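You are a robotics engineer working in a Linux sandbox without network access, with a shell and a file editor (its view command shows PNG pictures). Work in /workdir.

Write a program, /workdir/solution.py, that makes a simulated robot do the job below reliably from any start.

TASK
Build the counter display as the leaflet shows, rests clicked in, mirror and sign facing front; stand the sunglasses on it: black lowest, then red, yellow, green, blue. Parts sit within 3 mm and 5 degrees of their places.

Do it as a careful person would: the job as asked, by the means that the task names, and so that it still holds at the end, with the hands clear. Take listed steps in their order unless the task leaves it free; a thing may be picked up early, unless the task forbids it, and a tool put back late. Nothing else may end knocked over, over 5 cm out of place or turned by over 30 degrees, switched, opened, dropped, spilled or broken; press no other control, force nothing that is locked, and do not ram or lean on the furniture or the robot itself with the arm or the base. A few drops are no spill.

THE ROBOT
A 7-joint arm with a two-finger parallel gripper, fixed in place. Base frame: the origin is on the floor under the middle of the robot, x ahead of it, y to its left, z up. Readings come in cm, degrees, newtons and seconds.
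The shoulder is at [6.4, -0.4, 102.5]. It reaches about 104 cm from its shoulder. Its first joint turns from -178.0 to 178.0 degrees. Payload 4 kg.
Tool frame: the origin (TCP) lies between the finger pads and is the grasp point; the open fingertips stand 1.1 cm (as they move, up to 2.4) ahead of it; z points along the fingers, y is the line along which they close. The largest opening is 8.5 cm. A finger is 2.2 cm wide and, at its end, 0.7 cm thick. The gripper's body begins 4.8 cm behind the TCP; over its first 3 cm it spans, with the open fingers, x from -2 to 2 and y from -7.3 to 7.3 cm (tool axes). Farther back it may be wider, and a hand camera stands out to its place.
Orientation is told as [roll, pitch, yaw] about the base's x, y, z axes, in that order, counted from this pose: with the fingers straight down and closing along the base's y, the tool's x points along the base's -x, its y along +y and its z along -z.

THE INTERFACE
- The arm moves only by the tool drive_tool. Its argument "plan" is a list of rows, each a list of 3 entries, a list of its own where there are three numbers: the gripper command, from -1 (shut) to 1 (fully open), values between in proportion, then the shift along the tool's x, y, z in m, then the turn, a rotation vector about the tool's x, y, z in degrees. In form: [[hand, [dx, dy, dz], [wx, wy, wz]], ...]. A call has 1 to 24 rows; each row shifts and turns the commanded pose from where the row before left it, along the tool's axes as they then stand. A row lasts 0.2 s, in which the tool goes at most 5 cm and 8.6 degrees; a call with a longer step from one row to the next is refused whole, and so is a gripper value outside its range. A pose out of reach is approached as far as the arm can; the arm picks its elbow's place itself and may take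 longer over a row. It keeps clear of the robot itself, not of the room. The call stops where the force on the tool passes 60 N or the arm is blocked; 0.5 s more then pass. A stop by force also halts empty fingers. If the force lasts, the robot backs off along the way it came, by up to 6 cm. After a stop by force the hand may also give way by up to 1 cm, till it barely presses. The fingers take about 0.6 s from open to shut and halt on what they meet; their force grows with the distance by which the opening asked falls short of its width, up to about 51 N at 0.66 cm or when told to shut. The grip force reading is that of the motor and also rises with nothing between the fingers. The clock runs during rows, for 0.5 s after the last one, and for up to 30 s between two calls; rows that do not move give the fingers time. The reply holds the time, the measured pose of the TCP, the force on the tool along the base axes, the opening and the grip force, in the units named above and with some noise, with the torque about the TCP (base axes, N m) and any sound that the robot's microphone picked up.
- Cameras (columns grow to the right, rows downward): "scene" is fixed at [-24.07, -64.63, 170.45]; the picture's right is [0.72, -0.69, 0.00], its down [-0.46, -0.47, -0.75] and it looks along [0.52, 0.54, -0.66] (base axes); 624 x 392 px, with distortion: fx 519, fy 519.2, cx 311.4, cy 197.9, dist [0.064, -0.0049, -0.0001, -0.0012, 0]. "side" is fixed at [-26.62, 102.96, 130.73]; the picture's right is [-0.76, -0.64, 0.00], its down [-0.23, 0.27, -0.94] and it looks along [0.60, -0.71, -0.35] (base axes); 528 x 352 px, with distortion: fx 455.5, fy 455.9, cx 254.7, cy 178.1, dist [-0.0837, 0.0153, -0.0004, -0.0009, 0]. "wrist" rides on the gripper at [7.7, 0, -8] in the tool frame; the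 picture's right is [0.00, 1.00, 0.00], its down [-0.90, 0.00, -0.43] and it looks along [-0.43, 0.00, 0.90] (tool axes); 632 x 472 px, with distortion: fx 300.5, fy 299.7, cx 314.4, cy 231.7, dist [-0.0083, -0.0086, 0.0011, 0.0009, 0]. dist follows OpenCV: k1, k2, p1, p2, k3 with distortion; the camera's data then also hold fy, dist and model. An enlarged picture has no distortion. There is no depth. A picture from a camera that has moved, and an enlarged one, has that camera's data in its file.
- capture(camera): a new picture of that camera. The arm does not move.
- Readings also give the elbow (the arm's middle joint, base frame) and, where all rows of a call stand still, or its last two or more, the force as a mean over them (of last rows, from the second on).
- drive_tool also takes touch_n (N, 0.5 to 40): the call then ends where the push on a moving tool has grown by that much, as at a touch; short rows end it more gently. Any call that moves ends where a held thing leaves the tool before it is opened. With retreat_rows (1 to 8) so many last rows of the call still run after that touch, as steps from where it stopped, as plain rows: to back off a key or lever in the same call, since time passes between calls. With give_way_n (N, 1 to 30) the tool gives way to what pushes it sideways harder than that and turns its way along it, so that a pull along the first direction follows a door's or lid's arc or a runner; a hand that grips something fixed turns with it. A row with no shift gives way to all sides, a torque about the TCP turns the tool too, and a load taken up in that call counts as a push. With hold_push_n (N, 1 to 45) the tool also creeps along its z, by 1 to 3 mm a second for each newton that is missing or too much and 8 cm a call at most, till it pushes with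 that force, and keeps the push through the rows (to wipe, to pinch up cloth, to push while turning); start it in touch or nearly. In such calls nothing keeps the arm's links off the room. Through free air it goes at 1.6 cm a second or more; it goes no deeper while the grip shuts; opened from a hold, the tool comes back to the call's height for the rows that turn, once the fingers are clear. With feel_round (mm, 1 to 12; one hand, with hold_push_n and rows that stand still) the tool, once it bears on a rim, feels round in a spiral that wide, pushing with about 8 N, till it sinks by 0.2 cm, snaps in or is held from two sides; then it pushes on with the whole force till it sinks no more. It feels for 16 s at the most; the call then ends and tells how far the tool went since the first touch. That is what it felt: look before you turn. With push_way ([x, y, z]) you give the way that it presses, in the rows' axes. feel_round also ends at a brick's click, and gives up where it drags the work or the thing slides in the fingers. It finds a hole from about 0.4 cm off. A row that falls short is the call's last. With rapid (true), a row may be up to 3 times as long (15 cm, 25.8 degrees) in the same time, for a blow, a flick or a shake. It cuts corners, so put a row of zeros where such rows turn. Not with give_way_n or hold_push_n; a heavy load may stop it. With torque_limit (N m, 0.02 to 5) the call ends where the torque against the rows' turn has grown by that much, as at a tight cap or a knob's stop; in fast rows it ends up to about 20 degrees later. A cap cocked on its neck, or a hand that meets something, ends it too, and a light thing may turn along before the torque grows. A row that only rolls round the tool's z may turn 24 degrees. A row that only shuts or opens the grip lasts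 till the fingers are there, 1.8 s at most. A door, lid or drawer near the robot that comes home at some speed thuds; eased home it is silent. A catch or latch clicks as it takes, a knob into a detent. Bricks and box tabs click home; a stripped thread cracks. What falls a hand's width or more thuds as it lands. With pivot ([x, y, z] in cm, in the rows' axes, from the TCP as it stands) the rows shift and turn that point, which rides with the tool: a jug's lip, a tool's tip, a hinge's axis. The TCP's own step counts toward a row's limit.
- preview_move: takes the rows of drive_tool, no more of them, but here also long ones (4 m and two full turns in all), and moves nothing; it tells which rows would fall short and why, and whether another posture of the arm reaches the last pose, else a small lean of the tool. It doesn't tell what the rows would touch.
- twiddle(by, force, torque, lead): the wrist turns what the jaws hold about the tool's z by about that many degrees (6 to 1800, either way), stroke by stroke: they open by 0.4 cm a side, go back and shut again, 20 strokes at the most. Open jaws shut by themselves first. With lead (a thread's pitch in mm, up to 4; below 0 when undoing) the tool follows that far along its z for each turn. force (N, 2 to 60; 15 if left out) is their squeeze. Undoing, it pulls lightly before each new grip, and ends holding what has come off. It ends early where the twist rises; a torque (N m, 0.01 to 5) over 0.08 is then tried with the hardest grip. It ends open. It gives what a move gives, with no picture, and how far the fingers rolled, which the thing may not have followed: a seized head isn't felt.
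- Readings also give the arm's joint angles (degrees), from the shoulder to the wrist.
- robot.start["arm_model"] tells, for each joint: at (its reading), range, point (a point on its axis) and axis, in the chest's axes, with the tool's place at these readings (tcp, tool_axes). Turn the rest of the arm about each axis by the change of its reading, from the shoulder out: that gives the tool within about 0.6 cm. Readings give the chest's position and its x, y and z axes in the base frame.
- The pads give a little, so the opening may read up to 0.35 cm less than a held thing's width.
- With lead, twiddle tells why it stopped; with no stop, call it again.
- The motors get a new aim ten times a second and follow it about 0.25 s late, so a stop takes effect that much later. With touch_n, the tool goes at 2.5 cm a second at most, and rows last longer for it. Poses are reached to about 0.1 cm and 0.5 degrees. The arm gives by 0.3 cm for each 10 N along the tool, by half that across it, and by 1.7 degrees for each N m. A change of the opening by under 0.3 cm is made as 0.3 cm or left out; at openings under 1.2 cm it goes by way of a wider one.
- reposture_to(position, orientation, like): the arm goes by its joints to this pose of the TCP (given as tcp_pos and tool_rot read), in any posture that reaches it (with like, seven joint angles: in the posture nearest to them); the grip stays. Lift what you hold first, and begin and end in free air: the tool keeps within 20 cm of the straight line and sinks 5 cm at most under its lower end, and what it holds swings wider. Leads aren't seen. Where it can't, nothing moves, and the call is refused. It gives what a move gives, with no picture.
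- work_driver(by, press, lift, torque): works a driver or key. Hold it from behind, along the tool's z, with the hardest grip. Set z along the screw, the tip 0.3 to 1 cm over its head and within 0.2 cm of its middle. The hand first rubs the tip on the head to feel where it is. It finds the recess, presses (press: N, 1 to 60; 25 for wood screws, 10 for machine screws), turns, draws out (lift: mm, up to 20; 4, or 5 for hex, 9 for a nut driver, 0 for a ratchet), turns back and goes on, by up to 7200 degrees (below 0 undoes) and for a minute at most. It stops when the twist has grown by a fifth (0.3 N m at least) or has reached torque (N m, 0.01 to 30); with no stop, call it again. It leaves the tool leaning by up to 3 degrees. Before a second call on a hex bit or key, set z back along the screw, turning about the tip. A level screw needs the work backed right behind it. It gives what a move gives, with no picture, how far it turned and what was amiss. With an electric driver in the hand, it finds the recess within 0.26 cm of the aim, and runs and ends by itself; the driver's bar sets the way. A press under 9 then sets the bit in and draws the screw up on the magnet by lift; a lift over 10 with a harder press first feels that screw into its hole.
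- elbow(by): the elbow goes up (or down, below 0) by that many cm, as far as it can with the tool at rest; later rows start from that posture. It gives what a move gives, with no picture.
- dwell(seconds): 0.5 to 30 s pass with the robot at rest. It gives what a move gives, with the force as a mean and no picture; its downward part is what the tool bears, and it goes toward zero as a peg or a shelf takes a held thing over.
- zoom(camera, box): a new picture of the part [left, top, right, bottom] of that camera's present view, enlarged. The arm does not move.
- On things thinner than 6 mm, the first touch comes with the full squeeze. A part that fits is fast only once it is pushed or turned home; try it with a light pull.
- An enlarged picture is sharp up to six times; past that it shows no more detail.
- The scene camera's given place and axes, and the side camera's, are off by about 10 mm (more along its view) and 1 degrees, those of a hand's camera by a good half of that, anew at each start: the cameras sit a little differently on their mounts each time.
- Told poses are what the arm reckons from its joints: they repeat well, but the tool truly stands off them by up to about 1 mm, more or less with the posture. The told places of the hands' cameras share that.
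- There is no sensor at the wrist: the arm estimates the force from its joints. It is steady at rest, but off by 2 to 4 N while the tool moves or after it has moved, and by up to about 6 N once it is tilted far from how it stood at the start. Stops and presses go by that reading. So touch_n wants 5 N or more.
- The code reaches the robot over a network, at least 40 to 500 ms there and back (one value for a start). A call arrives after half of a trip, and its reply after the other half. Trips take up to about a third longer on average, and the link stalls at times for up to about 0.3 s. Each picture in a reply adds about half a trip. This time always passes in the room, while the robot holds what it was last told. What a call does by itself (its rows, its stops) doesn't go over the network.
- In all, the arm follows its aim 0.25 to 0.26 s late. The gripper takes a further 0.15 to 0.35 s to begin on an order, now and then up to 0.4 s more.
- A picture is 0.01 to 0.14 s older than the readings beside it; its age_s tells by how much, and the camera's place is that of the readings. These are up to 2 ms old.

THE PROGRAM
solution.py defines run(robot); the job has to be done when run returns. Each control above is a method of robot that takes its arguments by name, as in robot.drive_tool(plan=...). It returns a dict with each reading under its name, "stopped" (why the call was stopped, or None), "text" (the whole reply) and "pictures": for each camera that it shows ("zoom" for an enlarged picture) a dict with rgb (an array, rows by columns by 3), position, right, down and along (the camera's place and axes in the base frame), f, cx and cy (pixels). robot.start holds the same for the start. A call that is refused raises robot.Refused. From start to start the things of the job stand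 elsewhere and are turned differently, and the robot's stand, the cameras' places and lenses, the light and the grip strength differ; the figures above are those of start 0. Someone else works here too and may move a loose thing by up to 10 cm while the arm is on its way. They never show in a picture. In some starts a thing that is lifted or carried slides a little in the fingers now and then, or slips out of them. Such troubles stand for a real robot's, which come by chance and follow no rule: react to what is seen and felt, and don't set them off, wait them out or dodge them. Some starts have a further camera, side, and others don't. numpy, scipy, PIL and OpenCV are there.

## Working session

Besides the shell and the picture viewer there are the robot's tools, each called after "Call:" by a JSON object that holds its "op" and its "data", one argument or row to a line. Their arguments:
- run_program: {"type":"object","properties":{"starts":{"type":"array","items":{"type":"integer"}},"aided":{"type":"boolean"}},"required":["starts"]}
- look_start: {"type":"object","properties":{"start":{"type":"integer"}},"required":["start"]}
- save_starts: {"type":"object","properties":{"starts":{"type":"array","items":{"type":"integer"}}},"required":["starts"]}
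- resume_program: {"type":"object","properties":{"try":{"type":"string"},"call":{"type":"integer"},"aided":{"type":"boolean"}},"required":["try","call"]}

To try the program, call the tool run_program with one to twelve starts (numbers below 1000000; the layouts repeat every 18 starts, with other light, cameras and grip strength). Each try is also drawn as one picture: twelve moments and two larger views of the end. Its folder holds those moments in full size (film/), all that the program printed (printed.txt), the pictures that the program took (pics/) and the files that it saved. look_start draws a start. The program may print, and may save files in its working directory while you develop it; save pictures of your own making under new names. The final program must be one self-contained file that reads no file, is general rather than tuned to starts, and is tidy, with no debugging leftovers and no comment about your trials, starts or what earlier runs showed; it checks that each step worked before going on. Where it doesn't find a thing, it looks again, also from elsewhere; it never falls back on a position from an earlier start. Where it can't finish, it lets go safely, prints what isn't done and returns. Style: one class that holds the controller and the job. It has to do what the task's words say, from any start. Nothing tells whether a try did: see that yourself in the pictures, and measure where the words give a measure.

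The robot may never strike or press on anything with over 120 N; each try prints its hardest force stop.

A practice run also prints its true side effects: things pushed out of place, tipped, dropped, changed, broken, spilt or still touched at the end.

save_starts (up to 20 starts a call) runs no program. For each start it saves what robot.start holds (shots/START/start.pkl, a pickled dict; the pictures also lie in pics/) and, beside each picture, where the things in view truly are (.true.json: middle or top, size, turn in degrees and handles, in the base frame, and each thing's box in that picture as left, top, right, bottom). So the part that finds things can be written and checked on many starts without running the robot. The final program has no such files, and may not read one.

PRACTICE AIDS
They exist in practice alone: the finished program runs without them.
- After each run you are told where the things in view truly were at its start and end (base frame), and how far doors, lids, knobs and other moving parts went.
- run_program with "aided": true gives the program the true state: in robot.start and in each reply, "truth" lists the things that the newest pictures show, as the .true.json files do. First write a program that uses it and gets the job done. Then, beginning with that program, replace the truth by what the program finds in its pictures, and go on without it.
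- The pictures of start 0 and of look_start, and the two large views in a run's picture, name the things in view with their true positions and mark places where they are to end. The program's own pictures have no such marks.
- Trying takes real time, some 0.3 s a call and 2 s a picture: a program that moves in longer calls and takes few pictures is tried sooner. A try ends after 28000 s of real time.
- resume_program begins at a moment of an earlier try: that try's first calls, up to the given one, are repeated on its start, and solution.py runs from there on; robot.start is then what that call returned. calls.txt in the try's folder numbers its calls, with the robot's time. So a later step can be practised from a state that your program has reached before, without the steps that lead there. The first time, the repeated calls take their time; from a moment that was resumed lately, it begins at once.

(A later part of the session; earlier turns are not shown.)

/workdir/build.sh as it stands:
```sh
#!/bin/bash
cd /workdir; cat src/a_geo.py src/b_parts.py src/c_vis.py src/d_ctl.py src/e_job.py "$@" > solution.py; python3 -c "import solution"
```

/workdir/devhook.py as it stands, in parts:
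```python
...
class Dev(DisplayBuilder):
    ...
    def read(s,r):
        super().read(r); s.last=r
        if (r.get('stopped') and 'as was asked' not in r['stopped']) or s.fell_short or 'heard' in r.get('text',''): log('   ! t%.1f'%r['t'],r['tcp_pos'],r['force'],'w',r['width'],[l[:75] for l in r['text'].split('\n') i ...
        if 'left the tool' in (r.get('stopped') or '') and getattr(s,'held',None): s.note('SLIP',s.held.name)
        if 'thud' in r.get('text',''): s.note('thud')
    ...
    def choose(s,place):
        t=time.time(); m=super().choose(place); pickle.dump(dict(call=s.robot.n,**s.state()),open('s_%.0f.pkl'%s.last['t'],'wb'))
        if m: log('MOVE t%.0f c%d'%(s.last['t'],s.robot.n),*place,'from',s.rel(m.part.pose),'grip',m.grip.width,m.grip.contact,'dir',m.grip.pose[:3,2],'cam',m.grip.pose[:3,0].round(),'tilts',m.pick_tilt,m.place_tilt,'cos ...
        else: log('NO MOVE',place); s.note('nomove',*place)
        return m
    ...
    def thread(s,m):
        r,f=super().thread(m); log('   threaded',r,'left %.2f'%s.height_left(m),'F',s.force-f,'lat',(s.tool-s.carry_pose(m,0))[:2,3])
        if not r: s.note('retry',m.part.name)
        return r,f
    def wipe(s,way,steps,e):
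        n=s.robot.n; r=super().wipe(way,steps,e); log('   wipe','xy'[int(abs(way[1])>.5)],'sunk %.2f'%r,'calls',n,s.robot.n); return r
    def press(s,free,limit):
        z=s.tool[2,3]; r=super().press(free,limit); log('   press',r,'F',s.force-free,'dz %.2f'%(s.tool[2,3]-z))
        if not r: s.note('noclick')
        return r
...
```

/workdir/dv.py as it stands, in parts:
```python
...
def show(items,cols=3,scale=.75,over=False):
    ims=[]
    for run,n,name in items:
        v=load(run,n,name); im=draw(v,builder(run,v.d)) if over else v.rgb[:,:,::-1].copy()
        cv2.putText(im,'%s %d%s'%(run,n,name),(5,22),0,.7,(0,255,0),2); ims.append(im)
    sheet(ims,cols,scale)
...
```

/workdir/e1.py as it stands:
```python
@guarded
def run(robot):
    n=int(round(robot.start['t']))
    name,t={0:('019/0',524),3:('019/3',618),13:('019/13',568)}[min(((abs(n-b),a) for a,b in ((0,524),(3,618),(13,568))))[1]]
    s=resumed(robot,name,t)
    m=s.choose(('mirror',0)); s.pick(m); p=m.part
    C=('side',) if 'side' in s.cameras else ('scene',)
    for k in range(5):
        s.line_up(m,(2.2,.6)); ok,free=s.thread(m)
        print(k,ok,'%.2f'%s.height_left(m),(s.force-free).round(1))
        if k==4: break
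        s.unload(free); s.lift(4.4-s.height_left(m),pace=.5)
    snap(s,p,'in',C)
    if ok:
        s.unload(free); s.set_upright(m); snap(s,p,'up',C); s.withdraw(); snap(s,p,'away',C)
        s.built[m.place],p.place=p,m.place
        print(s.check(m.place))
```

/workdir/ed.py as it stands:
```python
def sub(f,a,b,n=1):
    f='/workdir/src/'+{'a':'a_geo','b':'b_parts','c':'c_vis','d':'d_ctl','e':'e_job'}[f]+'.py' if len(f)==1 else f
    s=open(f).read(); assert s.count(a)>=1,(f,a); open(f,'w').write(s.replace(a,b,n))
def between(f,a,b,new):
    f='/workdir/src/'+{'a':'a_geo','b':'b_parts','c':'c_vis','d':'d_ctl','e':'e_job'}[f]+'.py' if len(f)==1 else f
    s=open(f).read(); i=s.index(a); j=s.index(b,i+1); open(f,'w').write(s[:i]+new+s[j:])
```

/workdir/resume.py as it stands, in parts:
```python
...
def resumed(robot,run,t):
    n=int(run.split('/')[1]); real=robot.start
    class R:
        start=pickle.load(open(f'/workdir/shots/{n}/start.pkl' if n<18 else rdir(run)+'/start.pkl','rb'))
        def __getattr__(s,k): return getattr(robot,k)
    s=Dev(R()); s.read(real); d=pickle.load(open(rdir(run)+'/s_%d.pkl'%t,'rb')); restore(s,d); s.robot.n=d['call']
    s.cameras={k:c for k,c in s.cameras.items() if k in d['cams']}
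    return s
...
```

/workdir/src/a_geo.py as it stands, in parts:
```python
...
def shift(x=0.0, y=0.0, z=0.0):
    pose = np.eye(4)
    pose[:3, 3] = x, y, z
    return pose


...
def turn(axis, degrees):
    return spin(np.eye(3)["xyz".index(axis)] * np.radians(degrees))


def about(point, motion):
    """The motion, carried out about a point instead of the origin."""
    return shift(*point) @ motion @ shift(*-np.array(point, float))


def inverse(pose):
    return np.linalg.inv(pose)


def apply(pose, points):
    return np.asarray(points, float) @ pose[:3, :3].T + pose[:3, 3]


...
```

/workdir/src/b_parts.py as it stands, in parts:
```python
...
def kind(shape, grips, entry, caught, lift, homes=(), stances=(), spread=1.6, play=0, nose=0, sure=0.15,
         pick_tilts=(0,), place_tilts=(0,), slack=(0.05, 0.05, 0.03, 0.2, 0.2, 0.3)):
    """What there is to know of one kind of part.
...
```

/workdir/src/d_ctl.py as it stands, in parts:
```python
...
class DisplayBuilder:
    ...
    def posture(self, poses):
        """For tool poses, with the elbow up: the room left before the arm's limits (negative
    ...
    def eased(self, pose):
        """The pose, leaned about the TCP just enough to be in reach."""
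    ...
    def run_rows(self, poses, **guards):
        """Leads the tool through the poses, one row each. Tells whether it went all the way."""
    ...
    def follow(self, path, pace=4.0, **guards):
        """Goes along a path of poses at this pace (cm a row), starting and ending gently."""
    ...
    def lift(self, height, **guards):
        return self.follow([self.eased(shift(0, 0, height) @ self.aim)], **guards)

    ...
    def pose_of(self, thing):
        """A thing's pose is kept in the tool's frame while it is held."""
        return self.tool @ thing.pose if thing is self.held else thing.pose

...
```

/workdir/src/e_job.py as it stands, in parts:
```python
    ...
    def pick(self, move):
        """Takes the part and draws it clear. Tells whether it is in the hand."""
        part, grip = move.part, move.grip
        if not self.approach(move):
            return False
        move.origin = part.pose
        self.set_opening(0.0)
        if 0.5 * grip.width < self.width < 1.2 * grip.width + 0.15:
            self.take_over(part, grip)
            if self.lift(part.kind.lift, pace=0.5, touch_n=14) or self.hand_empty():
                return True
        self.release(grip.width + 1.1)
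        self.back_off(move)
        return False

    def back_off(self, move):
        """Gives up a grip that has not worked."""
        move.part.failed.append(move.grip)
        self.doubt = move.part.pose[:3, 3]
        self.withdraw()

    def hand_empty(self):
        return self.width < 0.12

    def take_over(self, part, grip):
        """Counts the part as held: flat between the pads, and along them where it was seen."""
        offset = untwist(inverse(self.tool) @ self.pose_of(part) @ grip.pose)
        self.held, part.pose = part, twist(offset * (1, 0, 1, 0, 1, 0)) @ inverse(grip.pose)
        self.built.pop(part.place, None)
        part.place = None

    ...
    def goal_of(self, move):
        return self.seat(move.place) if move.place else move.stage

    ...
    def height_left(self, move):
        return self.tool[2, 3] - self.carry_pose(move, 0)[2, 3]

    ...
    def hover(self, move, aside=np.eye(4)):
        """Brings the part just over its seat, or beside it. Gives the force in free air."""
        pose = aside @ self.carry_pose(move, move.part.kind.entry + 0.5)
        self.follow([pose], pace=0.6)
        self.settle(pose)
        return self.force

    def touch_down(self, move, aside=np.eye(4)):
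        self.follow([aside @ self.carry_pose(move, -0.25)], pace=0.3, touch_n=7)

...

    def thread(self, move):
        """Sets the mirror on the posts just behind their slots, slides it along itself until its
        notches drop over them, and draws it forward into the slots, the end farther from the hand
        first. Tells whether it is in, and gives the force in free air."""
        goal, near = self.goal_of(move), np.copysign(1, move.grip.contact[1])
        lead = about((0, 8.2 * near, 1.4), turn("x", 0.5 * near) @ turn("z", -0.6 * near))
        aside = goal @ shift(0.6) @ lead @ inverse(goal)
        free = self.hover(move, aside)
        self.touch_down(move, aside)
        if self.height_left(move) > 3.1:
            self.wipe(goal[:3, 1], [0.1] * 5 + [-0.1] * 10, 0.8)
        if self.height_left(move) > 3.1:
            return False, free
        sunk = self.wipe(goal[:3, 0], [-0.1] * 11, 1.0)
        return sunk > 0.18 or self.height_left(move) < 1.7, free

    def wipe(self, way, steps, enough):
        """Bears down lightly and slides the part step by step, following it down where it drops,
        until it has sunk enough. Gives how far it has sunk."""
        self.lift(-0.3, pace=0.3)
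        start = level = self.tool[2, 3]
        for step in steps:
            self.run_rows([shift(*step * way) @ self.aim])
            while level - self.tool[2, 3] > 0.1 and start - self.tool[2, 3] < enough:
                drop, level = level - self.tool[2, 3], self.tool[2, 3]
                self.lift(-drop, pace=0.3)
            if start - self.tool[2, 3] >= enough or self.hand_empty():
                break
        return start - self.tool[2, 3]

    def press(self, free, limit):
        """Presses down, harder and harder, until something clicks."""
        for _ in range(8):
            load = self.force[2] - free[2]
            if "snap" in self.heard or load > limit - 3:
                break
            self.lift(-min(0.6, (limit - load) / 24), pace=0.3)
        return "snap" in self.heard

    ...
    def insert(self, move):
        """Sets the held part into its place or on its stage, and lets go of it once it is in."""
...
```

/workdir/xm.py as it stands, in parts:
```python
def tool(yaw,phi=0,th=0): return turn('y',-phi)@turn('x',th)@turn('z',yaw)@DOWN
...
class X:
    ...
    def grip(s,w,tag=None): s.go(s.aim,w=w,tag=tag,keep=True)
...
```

```bash
cd /workdir && grep -v "far s" runs/021_start3/log.txt | cut -c1-170 | grep -v "^   v" | head -40; awk '/touch_n/{c++} c==3||c==4' runs/021_start3/moves.txt | cut -c1-120 | head -48
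```

```text
MOVE t618 c407 mirror 0 from [14.57 -28.50 0.09 | 0.0 -0.2 -0.1] grip 0.3 [ 0.   -3.   10.25] dir [ 0.  0. -1.] cam [-0. -1.  0.] tilts 2 7 cost 3.6 
   seen mirror True 0.82/0.58 149 [0.32 0.00 -0.00 | 0.0 -1.4 -0.1] TRUE[-0.22  0.08  0.07] y-90 t0
   picked True w 0.29 F [-1.   0.7 -0.1]
   disp True 0.72 991 [-0.02 0.06 0.03 | 0.0 0.0 -0.1] TRUE[-0.01  0.04 -0.06] y-90 t0 TRUE[ 0.01  0.02 -0.05] y-90 t0
   held True 0.66/0.65 0.67/0.65 316 [0.16 -0.01 0.02 | 0.1 -0.2 -0.5] slid [0.14 -0.05 0.07 | 0.2 -0.2 -0.3] TRUE[-0.13  0.01  0.03] y-90 t9
   disp True 0.71 1030 [0.01 0.03 0.01 | 0.0 0.0 -0.0] TRUE[-0.02  0.   -0.07] y-90 t0 TRUE[ 0.01 -0.01 -0.06] y-90 t0
   held True 0.65/0.64 0.65/0.61 335 [-0.01 0.04 0.01 | 0.0 0.2 -0.1] slid [-0.04 0.07 0.05 | -0.2 0.3 -0.1] TRUE[-0.12  0.08 -0.03] y-90 t7
   wipe x sunk 0.41 calls 426 440
   threaded True left 2.12 F [2.7 0.9 2.8] lat [-0.33  0.  ]
   disp True 0.72 983 [-0.03 0.01 0.01 | 0.0 0.0 -0.0] TRUE[-0.12  0.   -0.09] y-90 t0 TRUE[-0.04 -0.03 -0.07] y-90 t0
   held True 0.66/0.65 0.65/0.63 317 [0.05 0.01 0.01 | -0.0 -0.2 0.1] slid [0.03 0.03 0.03 | -0.1 -0.1 0.1] TRUE[-0.13  0.   -0.04] y-89 t9
   disp True 0.70 1065 [-0.01 -0.05 -0.01 | 0.0 0.0 -0.0] TRUE[-0.1   0.07 -0.07] y-90 t0 TRUE[-0.03  0.03 -0.06] y-90 t0
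   held True 0.64/0.63 0.66/0.63 338 [-0.01 -0.02 0.02 | -0.0 0.1 -0.2] slid [-0.04 -0.02 0.07 | -0.1 0.1 -0.1] TRUE[-0.17  0.04  0.02] y-90 t7
   wipe x sunk 0.17 calls 453 466
   threaded False left 2.40 F [4.4 1.  4.8] lat [-0.36  0.01]
   disp True 0.73 979 [-0.05 0.03 0.02 | 0.0 0.0 0.1] TRUE[-0.04  0.03 -0.1 ] y-90 t0 TRUE[ 0.   -0.01 -0.08] y-90 t0
   held True 0.64/0.59 0.64/0.60 315 [-0.02 -0.04 -0.02 | -0.2 0.0 -0.0] slid [-0.01 -0.05 -0.05 | -0.2 0.0 -0.0] TRUE[-0.14  0.04 -0.01] y-89 t8
   disp True 0.71 1062 [0.04 0.00 -0.02 | 0.0 0.0 -0.0] TRUE[-0.08  0.02 -0.08] y-90 t0 TRUE[-0.03  0.01 -0.06] y-90 t0
   held True 0.67/0.63 0.66/0.62 334 [-0.00 0.09 0.01 | 0.3 0.1 0.0] slid [-0.01 0.11 0.02 | 0.2 0.1 0.0] TRUE[-0.16  0.04  0.05] y-89 t7
   wipe x sunk 0.16 calls 479 492
   threaded False left 2.38 F [4.9 0.9 4.6] lat [-0.37  0.08]
   disp True 0.73 988 [0.03 -0.02 0.04 | 0.0 0.0 -0.0] TRUE[-0.13  0.05 -0.11] y-90 t0 TRUE[-0.04  0.02 -0.1 ] y-90 t0
   held True 0.65/0.60 0.65/0.61 318 [0.03 -0.04 -0.01 | -0.2 -0.1 0.0] slid [0.03 -0.04 -0.02 | -0.2 -0.1 0.1] TRUE[-0.12 -0.01 -0.04] y-89 t9
   disp True 0.71 1035 [-0.01 0.00 0.00 | 0.0 0.0 0.0] TRUE[-0.11  0.06 -0.12] y-90 t0 TRUE[-0.03  0.02 -0.1 ] y-90 t0
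   held True 0.65/0.62 0.65/0.61 336 [0.00 0.02 0.04 | 0.2 0.0 -0.1] slid [-0.03 0.04 0.10 | 0.1 0.1 0.0] TRUE[-0.16  0.01  0.02] y-90 t7
   wipe x sunk 0.16 calls 506 519
   threaded False left 2.39 F [ 5.2 -0.2  2.8] lat [-0.33  0.06]
   disp True 0.72 984 [-0.00 0.00 0.03 | 0.0 0.0 0.1] TRUE[-0.11  0.07 -0.14] y-90 t0 TRUE[-0.03  0.02 -0.13] y-90 t0
   held True 0.65/0.58 0.63/0.57 317 [0.00 -0.04 -0.00 | -0.2 -0.0 0.1] slid [0.04 -0.09 -0.01 | -0.2 -0.1 0.0] TRUE[-0.18  0.03 -0.02] y-89 t9
   disp True 0.71 1022 [-0.02 0.01 0.02 | 0.0 0.0 0.0] TRUE[-0.08  0.06 -0.16] y-90 t0 TRUE[-0.    0.01 -0.15] y-90 t0
   held True 0.63/0.59 0.64/0.57 336 [-0.03 0.01 0.02 | 0.1 0.1 -0.1] slid [-0.05 0.04 0.06 | -0.0 0.2 -0.0] TRUE[-0.15  0.01 -0.09] y-89 t7
   wipe x sunk 0.45 calls 530 544
   threaded True left 2.08 F [ 4.5 -0.6  5.9] lat [-0.33  0.02]
   disp True 0.72 1298 [-0.02 0.02 0.03 | 0.0 0.0 0.0] TRUE[-0.04  0.1  -0.19] y-90 t0 TRUE[-0.    0.   -0.18] y-90 t0
   seated True 0.67/0.58 447 [0.05 0.01 0.07 | 0.1 -0.1 0.0] TRUE[-0.06  0.11 -0.11] y-90 t0
426 drive_ 16 touch_n t644.8 [72.37, 14.59, 104.65] [-7.0, 0.2, 91.3] F [-1.5, 0.8, 1.7] w 0.29 stopped in row 9: the fo
427 drive_ 2 t645.8 [72.34, 14.63, 104.64] [-7.0, 0.2, 91.0] F [-1.5, 0.4, 4.9] w 0.29 
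428 drive_ 2 t646.9 [72.35, 14.64, 104.64] [-7.0, 0.2, 91.0] F [-1.4, 0.6, 4.7] w 0.29 
429 drive_ 2 t647.9 [72.26, 14.63, 104.62] [-7.2, 0.2, 90.9] F [-0.6, 0.4, 4.2] w 0.29 
430 drive_ 2 t648.8 [72.19, 14.64, 104.62] [-7.3, 0.2, 90.8] F [0.1, 1.0, 4.0] w 0.29 
431 drive_ 2 t649.8 [72.11, 14.61, 104.62] [-7.3, 0.3, 90.8] F [-0.3, 0.0, 4.2] w 0.29 
432 drive_ 2 t650.8 [71.96, 14.65, 104.53] [-7.3, 1.1, 90.8] F [0.0, 0.2, 3.9] w 0.29 
433 drive_ 2 t651.8 [71.97, 14.65, 104.52] [-7.2, 1.2, 90.8] F [-0.6, 0.2, 5.4] w 0.29 
434 drive_ 2 t652.9 [71.95, 14.61, 104.52] [-7.3, 1.2, 90.8] F [-0.4, 0.9, 5.2] w 0.29 
435 drive_ 2 t653.9 [71.81, 14.57, 104.51] [-7.5, 1.1, 90.7] F [0.9, 1.0, 5.1] w 0.32 
436 drive_ 2 t654.9 [71.74, 14.53, 104.49] [-7.6, 1.1, 90.6] F [2.0, 0.8, 4.3] w 0.32 
437 drive_ 2 t655.9 [71.65, 14.58, 104.49] [-7.7, 1.1, 90.5] F [1.7, 0.7, 3.8] w 0.32 
438 drive_ 2 t656.9 [71.63, 14.53, 104.29] [-7.6, 0.4, 90.4] F [2.2, 1.5, 1.8] w 0.32 
439 drive_ 2 t657.9 [71.58, 14.54, 104.23] [-7.8, 0.2, 90.4] F [2.0, 1.7, 3.2] w 0.32 
440 drive_ 2 t658.9 [71.58, 14.54, 104.23] [-7.7, 0.2, 90.4] F [1.8, 1.5, 3.3] w 0.32 
441 drive_ 6 t660.7 [71.34, 14.62, 106.28] [-7.0, 0.6, 90.9] F [-1.3, 0.0, -0.1] w 0.29 
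442 drive_ 3 t661.9 [71.94, 14.51, 108.07] [-8.6, 0.0, 90.9] F [-0.6, 0.5, -0.4] w 0.29 
446 drive_ 3 t664.0 [71.87, 14.62, 106.43] [-6.5, 0.1, 89.9] F [-1.9, 0.4, 0.0] w 0.29 
450 drive_ 3 t666.2 [72.4, 14.52, 106.4] [-6.8, 0.5, 91.2] F [-2.0, 0.6, 0.1] w 0.29 
451 drive_ 2 t667.2 [72.45, 14.63, 106.33] [-6.9, 1.0, 91.2] F [-2.0, -0.2, -0.4] w 0.29 
452 drive_ 2 t668.2 [72.35, 14.56, 106.33] [-6.7, 0.6, 91.2] F [-1.6, 0.1, -0.1] w 0.29 
453 drive_ 17 touch_n t670.6 [72.32, 14.61, 104.68] [-7.0, 0.4, 90.9] F [-1.2, 0.9, 3.0] w 0.29 stopped in row 9: the fo
454 drive_ 2 t671.6 [72.4, 14.54, 104.65] [-6.8, 0.2, 91.0] F [-1.3, 0.5, 5.0] w 0.29 
455 drive_ 2 t672.6 [72.35, 14.56, 104.65] [-6.9, 0.2, 90.9] F [-0.6, 0.5, 4.8] w 0.29 
456 drive_ 2 t673.6 [72.28, 14.56, 104.64] [-7.1, 0.3, 90.9] F [-0.3, 0.4, 4.3] w 0.29 
457 drive_ 2 t674.6 [72.24, 14.61, 104.63] [-7.1, 0.3, 90.8] F [-0.1, -0.2, 4.2] w 0.29 
458 drive_ 2 t675.6 [72.08, 14.58, 104.62] [-7.1, 0.4, 90.8] F [-0.1, -0.2, 4.3] w 0.29 
459 drive_ 2 t676.7 [71.95, 14.56, 104.54] [-7.0, 1.1, 90.7] F [-0.7, 0.5, 4.9] w 0.29 
460 drive_ 2 t677.7 [71.98, 14.52, 104.54] [-7.0, 1.2, 90.7] F [-0.9, 0.6, 5.5] w 0.29 
461 drive_ 2 t678.7 [71.92, 14.53, 104.53] [-7.2, 1.3, 90.7] F [0.1, 0.3, 5.4] w 0.29 
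462 drive_ 2 t679.7 [71.86, 14.53, 104.52] [-7.3, 1.3, 90.7] F [0.4, 0.5, 5.2] w 0.29 
463 drive_ 2 t680.7 [71.78, 14.46, 104.5] [-7.4, 1.2, 90.6] F [1.1, 0.3, 5.0] w 0.32 
464 drive_ 2 t681.7 [71.72, 14.44, 104.5] [-7.5, 1.2, 90.5] F [2.1, 0.7, 4.4] w 0.32 
465 drive_ 2 t682.8 [71.56, 14.46, 104.49] [-7.8, 1.2, 90.4] F [2.4, 1.2, 4.9] w 0.32 
466 drive_ 2 t683.8 [71.51, 14.49, 104.48] [-7.8, 1.2, 90.4] F [2.8, 1.1, 4.7] w 0.32 
467 drive_ 2 t684.8 [71.5, 14.49, 104.42] [-7.7, 0.9, 90.3] F [2.9, 0.9, 2.0] w 0.32 
468 drive_ 6 t686.6 [71.32, 14.56, 106.41] [-6.9, 1.0, 90.9] F [-0.1, 0.4, -0.3] w 0.29 
469 drive_ 3 t687.8 [71.89, 14.39, 108.14] [-8.3, -0.2, 90.6] F [-1.2, 0.2, 0.2] w 0.29 
473 drive_ 3 t689.9 [71.85, 14.54, 106.49] [-7.0, -0.1, 90.5] F [-0.8, 0.7, 1.3] w 0.29 
477 drive_ 2 t691.9 [72.4, 14.58, 106.34] [-6.7, 0.5, 91.0] F [-2.2, 0.1, 0.7] w 0.29 
478 drive_ 2 t692.9 [72.39, 14.6, 106.33] [-6.9, 1.0, 91.0] F [-1.9, 0.0, 0.3] w 0.29 
```

View /workdir/runs/021_start3/sheet.png

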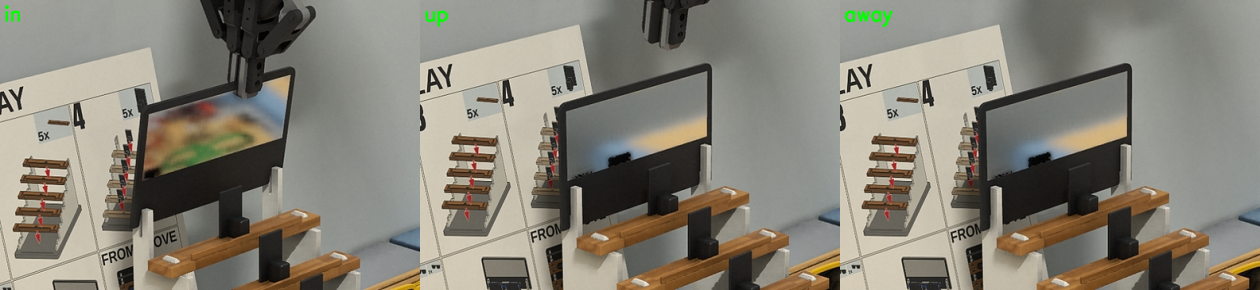

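```bash
cd /workdir && cat > t.py <<'E'
from ed import *
between('e','    def thread(self, move):','    def press(self, free','''    def thread(self, move):
        """Sets the mirror on the posts just behind their slots, slides it along itself until its
        notches drop over them, and draws it forward into the slots, the end farther from the hand
        first. Tells whether it is in, and gives the force in free air."""
        goal, near = self.goal_of(move), np.copysign(1, move.grip.contact[1])
        lead = about((0, 8.2 * near, 1.4), turn("x", 0.5 * near) @ turn("z", -0.3 * near))
        aside = goal @ shift(0.55) @ lead @ inverse(goal)
        free = self.hover(move, aside)
        self.touch_down(move, aside)
        if self.height_left(move) > 3.1:
            self.wipe(goal[:3, 1], [0.1] * 6 + [-0.1] * 12, 0.8)
        if self.height_left(move) > 3.1:
            return False, free
        return self.height_left(move) < 1.7 or self.wipe(goal[:3, 0], [-0.1] * 18, 0.17), free

    def wipe(self, way, steps, enough):
        """Bears down lightly on the mirror and slides it step by step, following it down where it
        drops. Tells whether both of its ends have sunk enough."""
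        def ends():
            return apply(self.pose_of(self.held), [(0, -8.2, 1.4), (0, 8.2, 1.4)])[:, 2]

        self.lift(-0.3, pace=0.3)
        start, level = ends(), self.tool[2, 3]
        for step in steps:
            self.run_rows([shift(*step * way) @ self.aim])
            while level - self.tool[2, 3] > 0.1 and (start - ends()).min() < 1.2:
                drop, level = level - self.tool[2, 3], self.tool[2, 3]
                self.lift(-drop, pace=0.3)
            if (start - ends()).min() > enough or self.hand_empty():
                return not self.hand_empty()
        return False

''')
sub('devhook.py',"'sunk %.2f'%r","r")
E
python3 t.py; ./build.sh devhook.py resume.py e1.py; rm -f log.txt moves.txt
```

```text
(no output)
```

Call:
{"op": "resume_program", "data": {
  "try": "019_start13",
  "call": 349,
  "aided": true
}}

```text
start 13: the program ran to its end; ended at 731 s after 136 calls; force stops 0; side effects: none; picture: runs/022_start13/film.png
truly, at the start (base frame, cm): stepped side middle [65.1, 21.2, 84.3], turned -90.0 degrees; stepped side middle [65.1, -6.2, 84.3], turned -90.0 degrees; display shelf middle [49.8, 35.5, 75.6], turned -90.0 degrees; black display sunglasses middle [68.1, -17.7, 77.3], turned -90.0 degrees; display shelf middle [55.8, 35.5, 75.6], turned -90.0 degrees; red display sunglasses middle [50.1, -17.7, 77.3], turned -90.0 degrees; display shelf middle [60.9, 32.3, 75.6], turned -87.0 degrees; yellow display sunglasses middle [74.1, -17.7, 77.3], turned -90.0 degrees; display shelf middle [67.8, 35.5, 75.6], turned -90.0 degrees; green display sunglasses middle [56.1, -17.7, 77.3], turned -90.0 degrees; display shelf middle [73.8, 35.5, 75.6], turned -90.0 degrees; blue display sunglasses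 middle [62.1, -17.7, 77.3], turned -90.0 degrees; display mirror middle [79.8, -21.0, 80.5], turned -90.0 degrees; name sign middle [79.8, 35.5, 76.7], turned -90.0 degrees; nose rest middle [50.3, -30.5, 77.6], turned -90.0 degrees; nose rest middle [56.3, -30.5, 77.6], turned -90.0 degrees
truly, at the end (base frame, cm): stepped side middle [64.2, 15.3, 84.7], turned -88.0 degrees; stepped side middle [64.9, -1.1, 84.7], turned -88.0 degrees; display shelf middle [58.7, 6.8, 81.6], turned -88.0 degrees; black display sunglasses middle [67.5, -18.3, 77.3], turned -88.0 degrees; display shelf middle [68.3, 7.2, 87.2], turned -88.0 degrees; red display sunglasses middle [49.5, -18.9, 77.3], turned -88.0 degrees; display shelf middle [63.6, 7.0, 84.4], turned -88.0 degrees; yellow display sunglasses middle [73.5, -18.0, 77.3], turned -88.0 degrees; display shelf middle [54.0, 6.6, 78.8], turned -88.0 degrees; green display sunglasses middle [55.5, -18.7, 77.3], turned -88.0 degrees; display shelf middle [73.1, 7.4, 90.0], turned -88.0 degrees; blue display sunglasses middle [61.5, -18.5, 77.3], turned -88.0 degrees; display mirror middle [76.6, 7.5, 95.8], turned -88.0 degrees; name sign middle [50.5, 6.5, 77.1], turned -88.0 degrees; nose rest middle [53.9, 6.6, 80.8], turned -88.0 degrees; nose rest middle [58.6, 6.8, 83.6], turned -88.0 degrees
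0 True 2.21 [ 2.3 -1.7  6.3]
1 True 2.15 [2.8 0.1 2.8]
2 True 2.21 [ 2.  -1.9  6.7]
3 True 2.19 [ 2.6 -0.4  5. ]
4 True 2.20 [ 4.6 -0.2  3.3]
True
notes [] real 446
```

Call:
{"op": "resume_program", "data": {
  "try": "019_start0",
  "call": 358,
  "aided": true
}}

```text
start 0: the program ran to its end; ended at 667 s after 144 calls; force stops 0; side effects: none; picture: runs/023_start0/film.png
truly, at the start (base frame, cm): stepped side middle [50.1, 21.2, 84.3], turned -90.0 degrees; stepped side middle [50.1, -6.2, 84.3], turned -90.0 degrees; display shelf middle [34.8, 35.5, 75.6], turned -90.0 degrees; black display sunglasses middle [53.1, -17.7, 77.3], turned -90.0 degrees; display shelf middle [40.8, 35.5, 75.6], turned -90.0 degrees; red display sunglasses middle [35.1, -17.7, 77.3], turned -90.0 degrees; display shelf middle [46.8, 35.5, 75.6], turned -90.0 degrees; yellow display sunglasses middle [59.1, -17.7, 77.3], turned -90.0 degrees; display shelf middle [52.8, 35.5, 75.6], turned -90.0 degrees; green display sunglasses middle [41.1, -17.7, 77.3], turned -90.0 degrees; display shelf middle [58.8, 35.5, 75.6], turned -90.0 degrees; blue display sunglasses middle [47.1, -17.7, 77.3], turned -90.0 degrees; display mirror middle [64.8, -21.0, 80.5], turned -90.0 degrees; name sign middle [64.8, 35.5, 76.7], turned -90.0 degrees; nose rest middle [35.3, -30.5, 77.6], turned -90.0 degrees; nose rest middle [41.3, -30.5, 77.6], turned -90.0 degrees
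truly, at the end (base frame, cm): stepped side middle [51.1, 15.8, 84.7], turned -90.0 degrees; stepped side middle [51.2, -0.6, 84.7], turned -90.0 degrees; display shelf middle [50.1, 7.5, 84.4], turned -90.0 degrees; black display sunglasses middle [53.2, -17.7, 77.3], turned -90.0 degrees; display shelf middle [40.6, 7.5, 78.8], turned -90.0 degrees; red display sunglasses middle [35.2, -17.7, 77.3], turned -90.0 degrees; display shelf middle [45.3, 7.5, 81.6], turned -90.0 degrees; yellow display sunglasses middle [59.2, -17.7, 77.3], turned -90.0 degrees; display shelf middle [59.7, 7.6, 90.0], turned -90.0 degrees; green display sunglasses middle [41.2, -17.7, 77.3], turned -90.0 degrees; display shelf middle [54.9, 7.6, 87.2], turned -90.0 degrees; blue display sunglasses middle [47.2, -17.7, 77.3], turned -90.0 degrees; display mirror middle [63.2, 7.6, 95.8], turned -90.0 degrees; name sign middle [37.1, 7.5, 77.1], turned -90.0 degrees; nose rest middle [40.5, 7.5, 80.8], turned -90.0 degrees; nose rest middle [45.2, 7.5, 83.6], turned -90.0 degrees
0 True 1.23 [4.7 1.  2.4]
1 True 1.44 [3.1 1.2 3.4]
2 True 1.13 [4.  0.6 2.5]
3 True 1.25 [1.7 1.1 4.5]
4 True 1.01 [2.3 1.1 1.4]
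True
notes [] real 342
```

```bash
cd /workdir; grep -n "MOVE\|y-8[0-9] \|!" runs/019_start13/log.txt | cut -c1-175 | awk '/MOVE/{m=$0; next} /y-8[0-9]/ && !seen[m]++ {print m; print; next} /!/{print m; print}' | head -50
```

```text
22:  stock shelf  [-4.40 24.77 0.02 | 0.0 0.0 2.8] TRUE[-0.02 -0.08 -0.01] y-87 t0
120:MOVE t194 c119 shelf 2 from [-4.40 24.77 0.02 | 0.0 0.0 2.8] grip 3 [ 0.   -2.5   0.22] dir [ 0.  0. -1.] cam [-0. -1.  0.] tilts 0 0 cost 0.9 
122:   seen shelf True 0.75/0.72 0.64/0.57 259 [0.08 0.06 0.01 | 0.1 0.0 -0.1] TRUE[-0.1  -0.14 -0.02] y-87 t0
186:MOVE t292 c189 rest 0 from [-14.98 -37.98 0.91 | -0.0 -0.0 -0.1] grip 1.2 [-0.72  0.    0.85] dir [ 0.  0. -1.] cam [ 1. -0.  0.] tilts 0 0 cost 0.0 
200:   ! t321.1 [54.66, 7.6, 82.85] [-0.2, -0.7, -1.6] w 1.2 ['heard: snap', 'stopped in row 5: the force on the tool changed by as much as was asked; th']
208:MOVE t346 c214 rest 1 from [-8.96 -37.98 0.91 | -0.0 -0.0 -0.1] grip 1.2 [-0.72  0.    0.85] dir [ 0.  0. -1.] cam [ 1. -0.  0.] tilts 0 0 cost 0.0 
223:   ! t390.6 [59.66, 7.64, 85.05] [3.0, 0.1, 14.5] w 1.2 ['heard: snap']
230:MOVE t398 c238 rest 2 from [-2.97 -37.97 0.91 | -0.0 -0.0 -0.2] grip 1.2 [-0.72  0.    0.85] dir [ 0.  0. -1.] cam [ 1. -0.  0.] tilts 0 0 cost 0.0 
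245:   ! t430.9 [64.42, 7.65, 87.89] [-10.8, 0.6, 30.1] w 1.2 ['heard: snap']
252:MOVE t441 c267 rest 3 from [3.04 -37.96 0.89 | -0.0 0.0 -0.2] grip 1.2 [-0.72  0.    0.85] dir [ 0.  0. -1.] cam [ 1. -0.  0.] tilts 0 0 cost 0.0 
267:   ! t473.9 [69.23, 7.74, 90.58] [-9.2, 0.4, 26.9] w 1.2 ['heard: snap']
274:MOVE t484 c296 rest 4 from [9.03 -37.96 0.90 | -0.0 -0.1 -0.5] grip 1.2 [-0.7   0.    0.95] dir [ 0.17  0.   -0.98] cam [ 1. -0.  0.] tilts 0 0 cost 0.9 
289:   ! t517.8 [73.88, 7.86, 93.42] [-10.4, -0.5, 29.7] w 1.2 ['heard: snap']
296:MOVE t528 c326 sign 0 from [14.53 28.00 0.10 | 0.0 -0.0 -0.1] grip 0.3 [ 0.   -2.34  2.67] dir [ 0.    0.21 -0.98] cam [-0. -1. -0.] tilts 12 0 cost 18.0 
309:   held True 0.81/0.77 0.81/0.77 229 [0.01 0.02 0.00 | 0.4 0.1 -0.0] slid [0.01 0.03 -0.01 | 0.6 0.1 -0.0] TRUE[-0.12 -0.08 -0.03] y-88 t0
316:MOVE t568 c352 mirror 0 from [14.57 -28.51 0.09 | -0.0 -0.2 -0.0] grip 0.3 [ 0.   -3.44 10.39] dir [ 0.   -0.59 -0.81] cam [-0. -1.  1.] tilts 4 13 cost 12.8 
318:   seen mirror True 0.40/0.26 127 [-0.19 0.01 0.00 | 0.0 -0.4 -0.1] TRUE[-0.44 -0.21  0.06] y-88 t0
418:MOVE t896 c613 mirror 0 from [14.30 -28.61 0.14 | -0.0 0.8 2.0] grip 0.3 [ 0.   -6.06 10.5 ] dir [ 0.   -0.74 -0.67] cam [-0. -1.  1.] tilts 2 13 cost 13.6 
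420:   seen mirror True 0.81/0.54 141 [0.28 0.02 0.00 | -0.0 -1.3 -0.1] TRUE[-0.46 -0.14  0.01] y-88 t3
563:NO MOVE ('mirror', 0)
570:  stock not glasses False 0.54/0.08 396 [-0.04 -0.15 0.05 | -0.0 0.9 -0.1] TRUE[-0.33 -1.26 -0.03] y-88 t6
```

```bash
cd /workdir && sed -n '296,318p' runs/019_start13/log.txt | cut -c1-175; awk '$1>326 && $1<345' runs/019_start13/moves.txt | cut -c1-150; cat > t.py <<'E'
exec(open('/workdir/dv.py').read())
show([('019/13',62,''),('019/13',63,''),('019/13',63,'side')],3,.7)
E
python3 t.py
```

```text
MOVE t528 c326 sign 0 from [14.53 28.00 0.10 | 0.0 -0.0 -0.1] grip 0.3 [ 0.   -2.34  2.67] dir [ 0.    0.21 -0.98] cam [-0. -1. -0.] tilts 12 0 cost 18.0 
   v62 t535 c328 q [  19   70   -9   27    2   68 -110] w 2.36
   seen sign True 0.85/0.67 133 [0.08 0.08 0.00 | -0.0 0.1 0.1] TRUE[-0.13 -0.19  0.05] y-90 t0
   picked True w 0.36 F [ 6.   5.1 -7.5]
   v63 t551 c336 q [-11  36 -14 101  -7  43 -85] w 0.29
   disp True 0.66 999 [-1.51 -0.79 -0.01 | 0.0 0.0 2.1]
   far scene 0.51 897 [ 0.08 -0.13 -0.08]
   far side 0.48 1432 [-0.09 -0.15 -0.07]
   held True 0.71/0.63 0.77/0.69 203 [0.13 -0.05 0.21 | 0.6 -0.5 0.1] slid [0.13 -0.05 0.21 | 0.6 -0.5 0.1] TRUE[-0.11 -0.11 -0.04] y-90 t1
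   v64 t555 c341 q [-12  38 -13 104  -6  40 -82] w 0.29
   disp True 0.63 642 [-0.01 0.03 -0.01 | 0.0 0.0 -0.0]
   far scene 0.47 607 [ 0.06 -0.12 -0.05]
   far side 0.49 1172 [-0.1  -0.13 -0.06]
   held True 0.81/0.77 0.81/0.77 229 [0.01 0.02 0.00 | 0.4 0.1 -0.0] slid [0.01 0.03 -0.01 | 0.6 0.1 -0.0] TRUE[-0.12 -0.08 -0.03] y-88 t0
   lowered left -0.02 F [ 2.  -1.1  0.7] lat [0.07 0.05]
   v65 t568 c350 q [-12  34 -12 102  -6  46 -82] w 1.2
   disp True 0.54 886 [0.07 0.06 -0.06 | 0.0 0.0 0.1]
   far scene 0.46 698 [ 0.05 -0.16 -0.02]
   far side 0.46 1135 [-0.16 -0.08 -0.06]
   seated True 0.80/0.73 253 [-0.03 0.03 0.02 | 0.2 -0.1 -0.0] TRUE[-0.14 -0.15  0.03] y-88 t0
MOVE t568 c352 mirror 0 from [14.57 -28.51 0.09 | -0.0 -0.2 -0.0] grip 0.3 [ 0.   -3.44 10.39] dir [ 0.   -0.59 -0.81] cam [-0. -1.  1.] tilts 4 13 cost 12.8 
   v66 t573 c354 q [  0  71  13  20  24  84 -89] w 2.28
   seen mirror True 0.40/0.26 127 [-0.19 0.01 0.00 | 0.0 -0.4 -0.1] TRUE[-0.44 -0.21  0.06] y-88 t0
327 drive_ 22 t534.9 [78.2, 31.84, 84.53] [-12.4, -11.8, 92.7] F [-0.4, 0.2, -0.9] w 2.36 
329 drive_ 9 touch_n t538.8 [79.45, 33.03, 79.27] [-12.4, -11.8, 92.7] F [0.6, 0.1, -1.1] w 2.36 
330 drive_ 2 t539.9 [79.5, 33.0, 79.14] [-11.9, -11.8, 92.2] F [0.2, 0.9, -0.4] w 2.36 
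331 drive_ 2 t541.1 [79.43, 32.97, 79.31] [-12.0, -11.8, 92.2] F [-0.9, 1.1, -0.4] w 2.36 
332 drive_ 2 t542.6 [79.21, 32.98, 79.25] [-11.4, -11.9, 92.2] F [-2.9, 1.0, 0.8] w 0.36 
333 drive_ 5 touch_n t544.5 [79.12, 32.97, 79.29] [-10.9, -11.9, 92.2] F [6.0, 5.1, -7.5] w 0.36 
334 drive_ 20 t549.3 [52.37, 5.17, 84.37] [-1.2, -12.1, 90.4] F [-0.5, 1.8, -0.1] w 0.29 
335 drive_ 3 t550.7 [52.27, 5.05, 83.85] [-0.6, -12.6, 90.2] F [-1.0, -1.6, 10.7] w 0.29 
339 drive_ 4 t554.2 [50.39, 3.99, 80.82] [1.0, -10.9, 92.1] F [-0.4, 1.8, -1.2] w 0.29 
340 drive_ 2 t555.4 [50.6, 3.95, 81.39] [0.4, -11.5, 91.9] F [-0.2, 0.2, -1.2] w 0.29 
344 drive_ 2 t558.3 [50.6, 3.96, 81.26] [0.4, -11.5, 91.9] F [-0.9, 0.7, -1.5] w 0.29 
```

```bash
cd /workdir && for f in runs/01[789]_start*/log.txt; do grep -A2 -H "MOVE.*\(sign\|mirror\)" $f | grep MOVE | head -2 | sed 's/runs.//; s/.log.txt//; s/from.*grip//' | cut -c1-140; grep -A4 "MOVE.*\(sign\|mirror\)" $f | grep picked | head -2; done; cat > e1.py <<'E'
def run(robot):
    print(robot.start['text'][-900:])
    r=robot.drive_tool(plan=[[-1,[0,0,0],[0,0,0]]]*3); print(r['tcp_pos'],r['force'],r['moment'],r['width'])
E
cp e1.py solution.py
```

```text
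017_start0:MOVE t454.0 ('sign', 0)  0.3 [ 0.   -5.    2.65] dir [ 0.  0. -1.] cam [-0. -1.  0.] tilts 9 0 cost 16.9  0.1s
017_start0:MOVE t483.0 ('mirror', 0)  0.3 [ 0.   -3.   10.25] dir [ 0.  0. -1.] cam [-0. -1.  0.] tilts 0 0 cost 0.8  0.1s
   picked True w 0.29 F [0.7 1.7 1. ]
   picked True w 0.29 F [ 0.8  0.3 -1.5]
017_start12:MOVE t495.6 ('sign', 0)  0.3 [ 0.   -5.    2.65] dir [ 0.  0. -1.] cam [0. 1. 0.] tilts 9 0 cost 17.0  0.1s
017_start12:MOVE t537.0 ('mirror', 0)  0.3 [ 0.   -3.   10.25] dir [ 0.  0. -1.] cam [-0. -1.  0.] tilts 0 0 cost 0.8  0.1s
   picked True w 0.31 F [-1.1  4.6 -6. ]
   picked True w 0.29 F [ 0.   0.5 -2.2]
018_start0:MOVE t461 c335 sign 0  0.3 [ 0.   -2.34  2.67] dir [ 0.    0.21 -0.98] cam [-0. -1. -0.] tilts 9 0 cost 11.8 
018_start0:MOVE t512 c363 mirror 0  0.3 [ 0.   -3.   10.25] dir [ 0.  0. -1.] cam [-0. -1.  0.] tilts 0 0 cost 0.8 
   picked True w 0.29 F [ 1.2  1.3 -0.7]
   picked True w 0.29 F [ 0.2  0.6 -1.5]
018_start4:MOVE t519 c369 sign 0  0.3 [ 0.   -2.34  2.67] dir [ 0.    0.21 -0.98] cam [-0. -1. -0.] tilts 9 0 cost 13.6 
018_start4:MOVE t550 c393 mirror 0  0.3 [ 0.   -3.   10.25] dir [ 0.  0. -1.] cam [-0. -1.  0.] tilts 0 0 cost 0.8 
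   picked True w 0.29 F [ 0.6 -2.3 -0.4]
   picked True w 0.29 F [ 0.5 -0.5 -2.3]
019_start0:MOVE t495 c339 sign 0  0.3 [0.   2.34 2.67] dir [ 0.   -0.21 -0.98] cam [ 0.  1. -0.] tilts 9 0 cost 12.5 
019_start0:MOVE t524 c361 mirror 0  0.3 [ 0.   -3.   10.25] dir [ 0.  0. -1.] cam [-0. -1.  0.] tilts 0 0 cost 0.8 
   picked True w 0.29 F [ 1.1  0.  -0.7]
   picked True w 0.29 F [ 0.4 -0.9 -1.8]
019_start13:MOVE t528 c326 sign 0  0.3 [ 0.   -2.34  2.67] dir [ 0.    0.21 -0.98] cam [-0. -1. -0.] tilts 12 0 cost 18.0 
019_start13:MOVE t568 c352 mirror 0  0.3 [ 0.   -3.44 10.39] dir [ 0.   -0.59 -0.81] cam [-0. -1.  1.] tilts 4 13 cost 12.8 
   picked True w 0.36 F [ 6.   5.1 -7.5]
   picked True w 0.29 F [-0.6  1.2 -2.1]
019_start3:MOVE t585 c383 sign 0  0.3 [ 0.   -4.84  2.67] dir [ 0.    0.21 -0.98] cam [0. 1. 0.] tilts 9 0 cost 14.4 
019_start3:MOVE t618 c407 mirror 0  0.3 [ 0.   -3.   10.25] dir [ 0.  0. -1.] cam [-0. -1.  0.] tilts 2 7 cost 3.6 
   picked True w 0.29 F [-0.7  0.2  0.3]
   picked True w 0.29 F [-1.1  0.9 -0.5]
```

Call:
{"op": "resume_program", "data": {
  "try": "019_start13",
  "call": 333
}}

```text
start 13: the program ran to its end; ended at 546 s after 1 calls; force stops 0; side effects: cd sign is still touched; picture: runs/024_start13/film.png
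truly, at the start (base frame, cm): stepped side middle [65.1, 21.2, 84.3], turned -90.0 degrees; stepped side middle [65.1, -6.2, 84.3], turned -90.0 degrees; display shelf middle [49.8, 35.5, 75.6], turned -90.0 degrees; black display sunglasses middle [68.1, -17.7, 77.3], turned -90.0 degrees; display shelf middle [55.8, 35.5, 75.6], turned -90.0 degrees; red display sunglasses middle [50.1, -17.7, 77.3], turned -90.0 degrees; display shelf middle [60.9, 32.3, 75.6], turned -87.0 degrees; yellow display sunglasses middle [74.1, -17.7, 77.3], turned -90.0 degrees; display shelf middle [67.8, 35.5, 75.6], turned -90.0 degrees; green display sunglasses middle [56.1, -17.7, 77.3], turned -90.0 degrees; display shelf middle [73.8, 35.5, 75.6], turned -90.0 degrees; blue display sunglasses middle [62.1, -17.7, 77.3], turned -90.0 degrees; display mirror middle [79.8, -21.0, 80.5], turned -90.0 degrees; name sign middle [79.8, 35.5, 76.7], turned -90.0 degrees; nose rest middle [50.3, -30.5, 77.6], turned -90.0 degrees; nose rest middle [56.3, -30.5, 77.6], turned -90.0 degrees
truly, at the end (base frame, cm): stepped side middle [66.2, 15.9, 84.7], turned -90.0 degrees; stepped side middle [66.3, -0.5, 84.7], turned -90.0 degrees; display shelf middle [60.4, 7.7, 81.6], turned -90.0 degrees; black display sunglasses middle [68.2, -17.7, 77.3], turned -90.0 degrees; display shelf middle [70.0, 7.7, 87.2], turned -90.0 degrees; red display sunglasses middle [50.2, -17.7, 77.3], turned -90.0 degrees; display shelf middle [65.3, 7.7, 84.4], turned -90.0 degrees; yellow display sunglasses middle [74.2, -17.7, 77.3], turned -90.0 degrees; display shelf middle [55.6, 7.7, 78.8], turned -90.0 degrees; green display sunglasses middle [56.2, -17.7, 77.3], turned -90.0 degrees; display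 shelf middle [74.8, 7.8, 90.0], turned -90.0 degrees; blue display sunglasses middle [62.2, -17.7, 77.3], turned -90.0 degrees; display mirror middle [79.8, -21.0, 80.5], turned -90.0 degrees; name sign middle [79.6, 35.5, 76.8], turned -90.0 degrees; nose rest middle [55.5, 7.7, 80.8], turned -90.0 degrees; nose rest middle [60.3, 7.7, 83.6], turned -90.0 degrees
t: 544.5
tcp_pos: [79.16, 32.98, 79.29]
tool_rot: [-10.9, -11.9, 92.2]
force: [6.0, 5.1, -7.5]
moment: [0.42, 0.28, 0.08]
width: 0.36
grip_force: 37.1
joint angles: [20.3, 78.1, -8.7, 16.2, 1.1, 71.4, -110.2]
elbow: [44.8, 13.79, 111.2]
joints allow a turn about the tool's z of: [60.0, -290.0]
chest position: [0.03, 0.01, 102.49]
chest axes: [[1.0, 0.0, -0.0003], [0.0, 1.0, -0.0002], [0.0003, 0.0002, 1.0]]
[79.14, 32.97, 79.33] [4.7, 4.4, -7.1] [0.45, 0.24, 0.08] 0.36
```

```bash
cd /workdir && cat > e1.py <<'E'
@guarded
def run(robot):
    s=resumed(robot,'019/13',528); s.opening=0
    def p(l): print(l,s.tool[:3,3],s.last['tool_rot'],s.force,s.last['moment'],s.width,s.joints[[1,3]],s.stopped,s.fell_short,'%.2f'%s.posture([s.tool])[0][0])
    p('0')
    for k in range(5):
        s.run_rows([shift(0,0,.4)@s.aim]); p(k)
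E
./build.sh devhook.py resume.py e1.py; rm -f log.txt moves.txt
```

```text
(no output)
```

Call:
{"op": "resume_program", "data": {
  "try": "019_start13",
  "call": 333
}}

```text
start 13: the program ran to its end; ended at 551 s after 5 calls; force stops 0; side effects: cd sign is still touched; picture: runs/025_start13/film.png
truly, at the start (base frame, cm): stepped side middle [65.1, 21.2, 84.3], turned -90.0 degrees; stepped side middle [65.1, -6.2, 84.3], turned -90.0 degrees; display shelf middle [49.8, 35.5, 75.6], turned -90.0 degrees; black display sunglasses middle [68.1, -17.7, 77.3], turned -90.0 degrees; display shelf middle [55.8, 35.5, 75.6], turned -90.0 degrees; red display sunglasses middle [50.1, -17.7, 77.3], turned -90.0 degrees; display shelf middle [60.9, 32.3, 75.6], turned -87.0 degrees; yellow display sunglasses middle [74.1, -17.7, 77.3], turned -90.0 degrees; display shelf middle [67.8, 35.5, 75.6], turned -90.0 degrees; green display sunglasses middle [56.1, -17.7, 77.3], turned -90.0 degrees; display shelf middle [73.8, 35.5, 75.6], turned -90.0 degrees; blue display sunglasses middle [62.1, -17.7, 77.3], turned -90.0 degrees; display mirror middle [79.8, -21.0, 80.5], turned -90.0 degrees; name sign middle [79.8, 35.5, 76.7], turned -90.0 degrees; nose rest middle [50.3, -30.5, 77.6], turned -90.0 degrees; nose rest middle [56.3, -30.5, 77.6], turned -90.0 degrees
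truly, at the end (base frame, cm): stepped side middle [66.0, 15.8, 84.7], turned -90.0 degrees; stepped side middle [66.1, -0.6, 84.7], turned -90.0 degrees; display shelf middle [60.2, 7.6, 81.6], turned -90.0 degrees; black display sunglasses middle [68.1, -17.8, 77.3], turned -90.0 degrees; display shelf middle [69.8, 7.7, 87.2], turned -90.0 degrees; red display sunglasses middle [50.1, -17.8, 77.3], turned -90.0 degrees; display shelf middle [65.1, 7.6, 84.4], turned -90.0 degrees; yellow display sunglasses middle [74.1, -17.7, 77.3], turned -90.0 degrees; display shelf middle [55.4, 7.5, 78.8], turned -90.0 degrees; green display sunglasses middle [56.1, -17.8, 77.3], turned -90.0 degrees; display shelf middle [74.6, 7.7, 90.0], turned -90.0 degrees; blue display sunglasses middle [62.1, -17.8, 77.3], turned -90.0 degrees; display mirror middle [79.7, -21.0, 80.5], turned -90.0 degrees; name sign middle [79.2, 35.5, 77.5], turned -90.0 degrees; nose rest middle [55.3, 7.5, 80.8], turned -90.0 degrees; nose rest middle [60.1, 7.6, 83.6], turned -89.0 degrees
0 [79.16 32.98 79.29] [-10.9, -11.9, 92.2] [ 6.   5.1 -7.5] [0.42, 0.28, 0.08] 0.36 [78.1 16.2] None False -0.04
0 [79.03 32.95 79.32] [-10.8, -11.9, 92.2] [ 5.2  3.9 -7.2] [0.6, 0.18, 0.19] 0.36 [78.  16.5] None False 0.04
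1 [78.98 32.96 79.32] [-10.7, -11.9, 92.2] [ 5.6  4.9 -7.3] [0.54, 0.14, 0.24] 0.32 [78.1 16.2] None False 0.03
2 [78.74 33.02 79.73] [-10.6, -10.8, 92.2] [ 4.6  6.1 -7. ] [-0.11, 0.24, 0.05] 0.32 [77.9 15.6] None False -0.06
3 [78.75 32.96 79.93] [-10.6, -11.0, 92.4] [-0.3  0.6  0.6] [0.23, 0.11, 0.3] 0.29 [78.  15.2] stopped in row 2: the arm was blocked; the commanded pose is now the measured one False -0.04
4 [78.71 32.97 80.18] [-10.5, -11.0, 92.3] [-0.1  1.  -0.6] [0.16, 0.05, 0.31] 0.29 [78.  14.6] None False -0.08
notes [] real 21
```

```bash
cd /workdir; cat > t.py <<'E'
from ed import *
sub('e','''            if self.lift(part.kind.lift, pace=0.5, touch_n=14) or self.hand_empty():
                return True
''','''            if self.draw_out(part):
                return True
''')
sub('e','''    def back_off(self, move):''','''    def draw_out(self, part):
        """Draws the held part clear of where it stood, rocking it if it sticks."""
        top = self.tool[2, 3] + part.kind.lift
        for rock in (0, 4, -8, 8, -4):
            raised = shift(0, 0, min(top - self.tool[2, 3], 0.5 if rock else np.inf)) @ self.aim
            self.follow([self.eased(raised @ turn("y", rock))], pace=0.5, touch_n=14)
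            if self.tool[2, 3] > top - 0.4 or self.hand_empty():
                return True
        return False

    def back_off(self, move):''')
E
python3 t.py; cat > e1.py <<'E'
@guarded
def run(robot):
    s=resumed(robot,'019/13',528); s.opening=0
    m=s.choose(('sign',0)); s.take_over(m.part,m.grip)
    print(s.draw_out(m.part),s.tool[:3,3])
    print(s.insert(m))
E
./build.sh devhook.py resume.py e1.py; rm -f log.txt moves.txt
```

```text
(no output)
```

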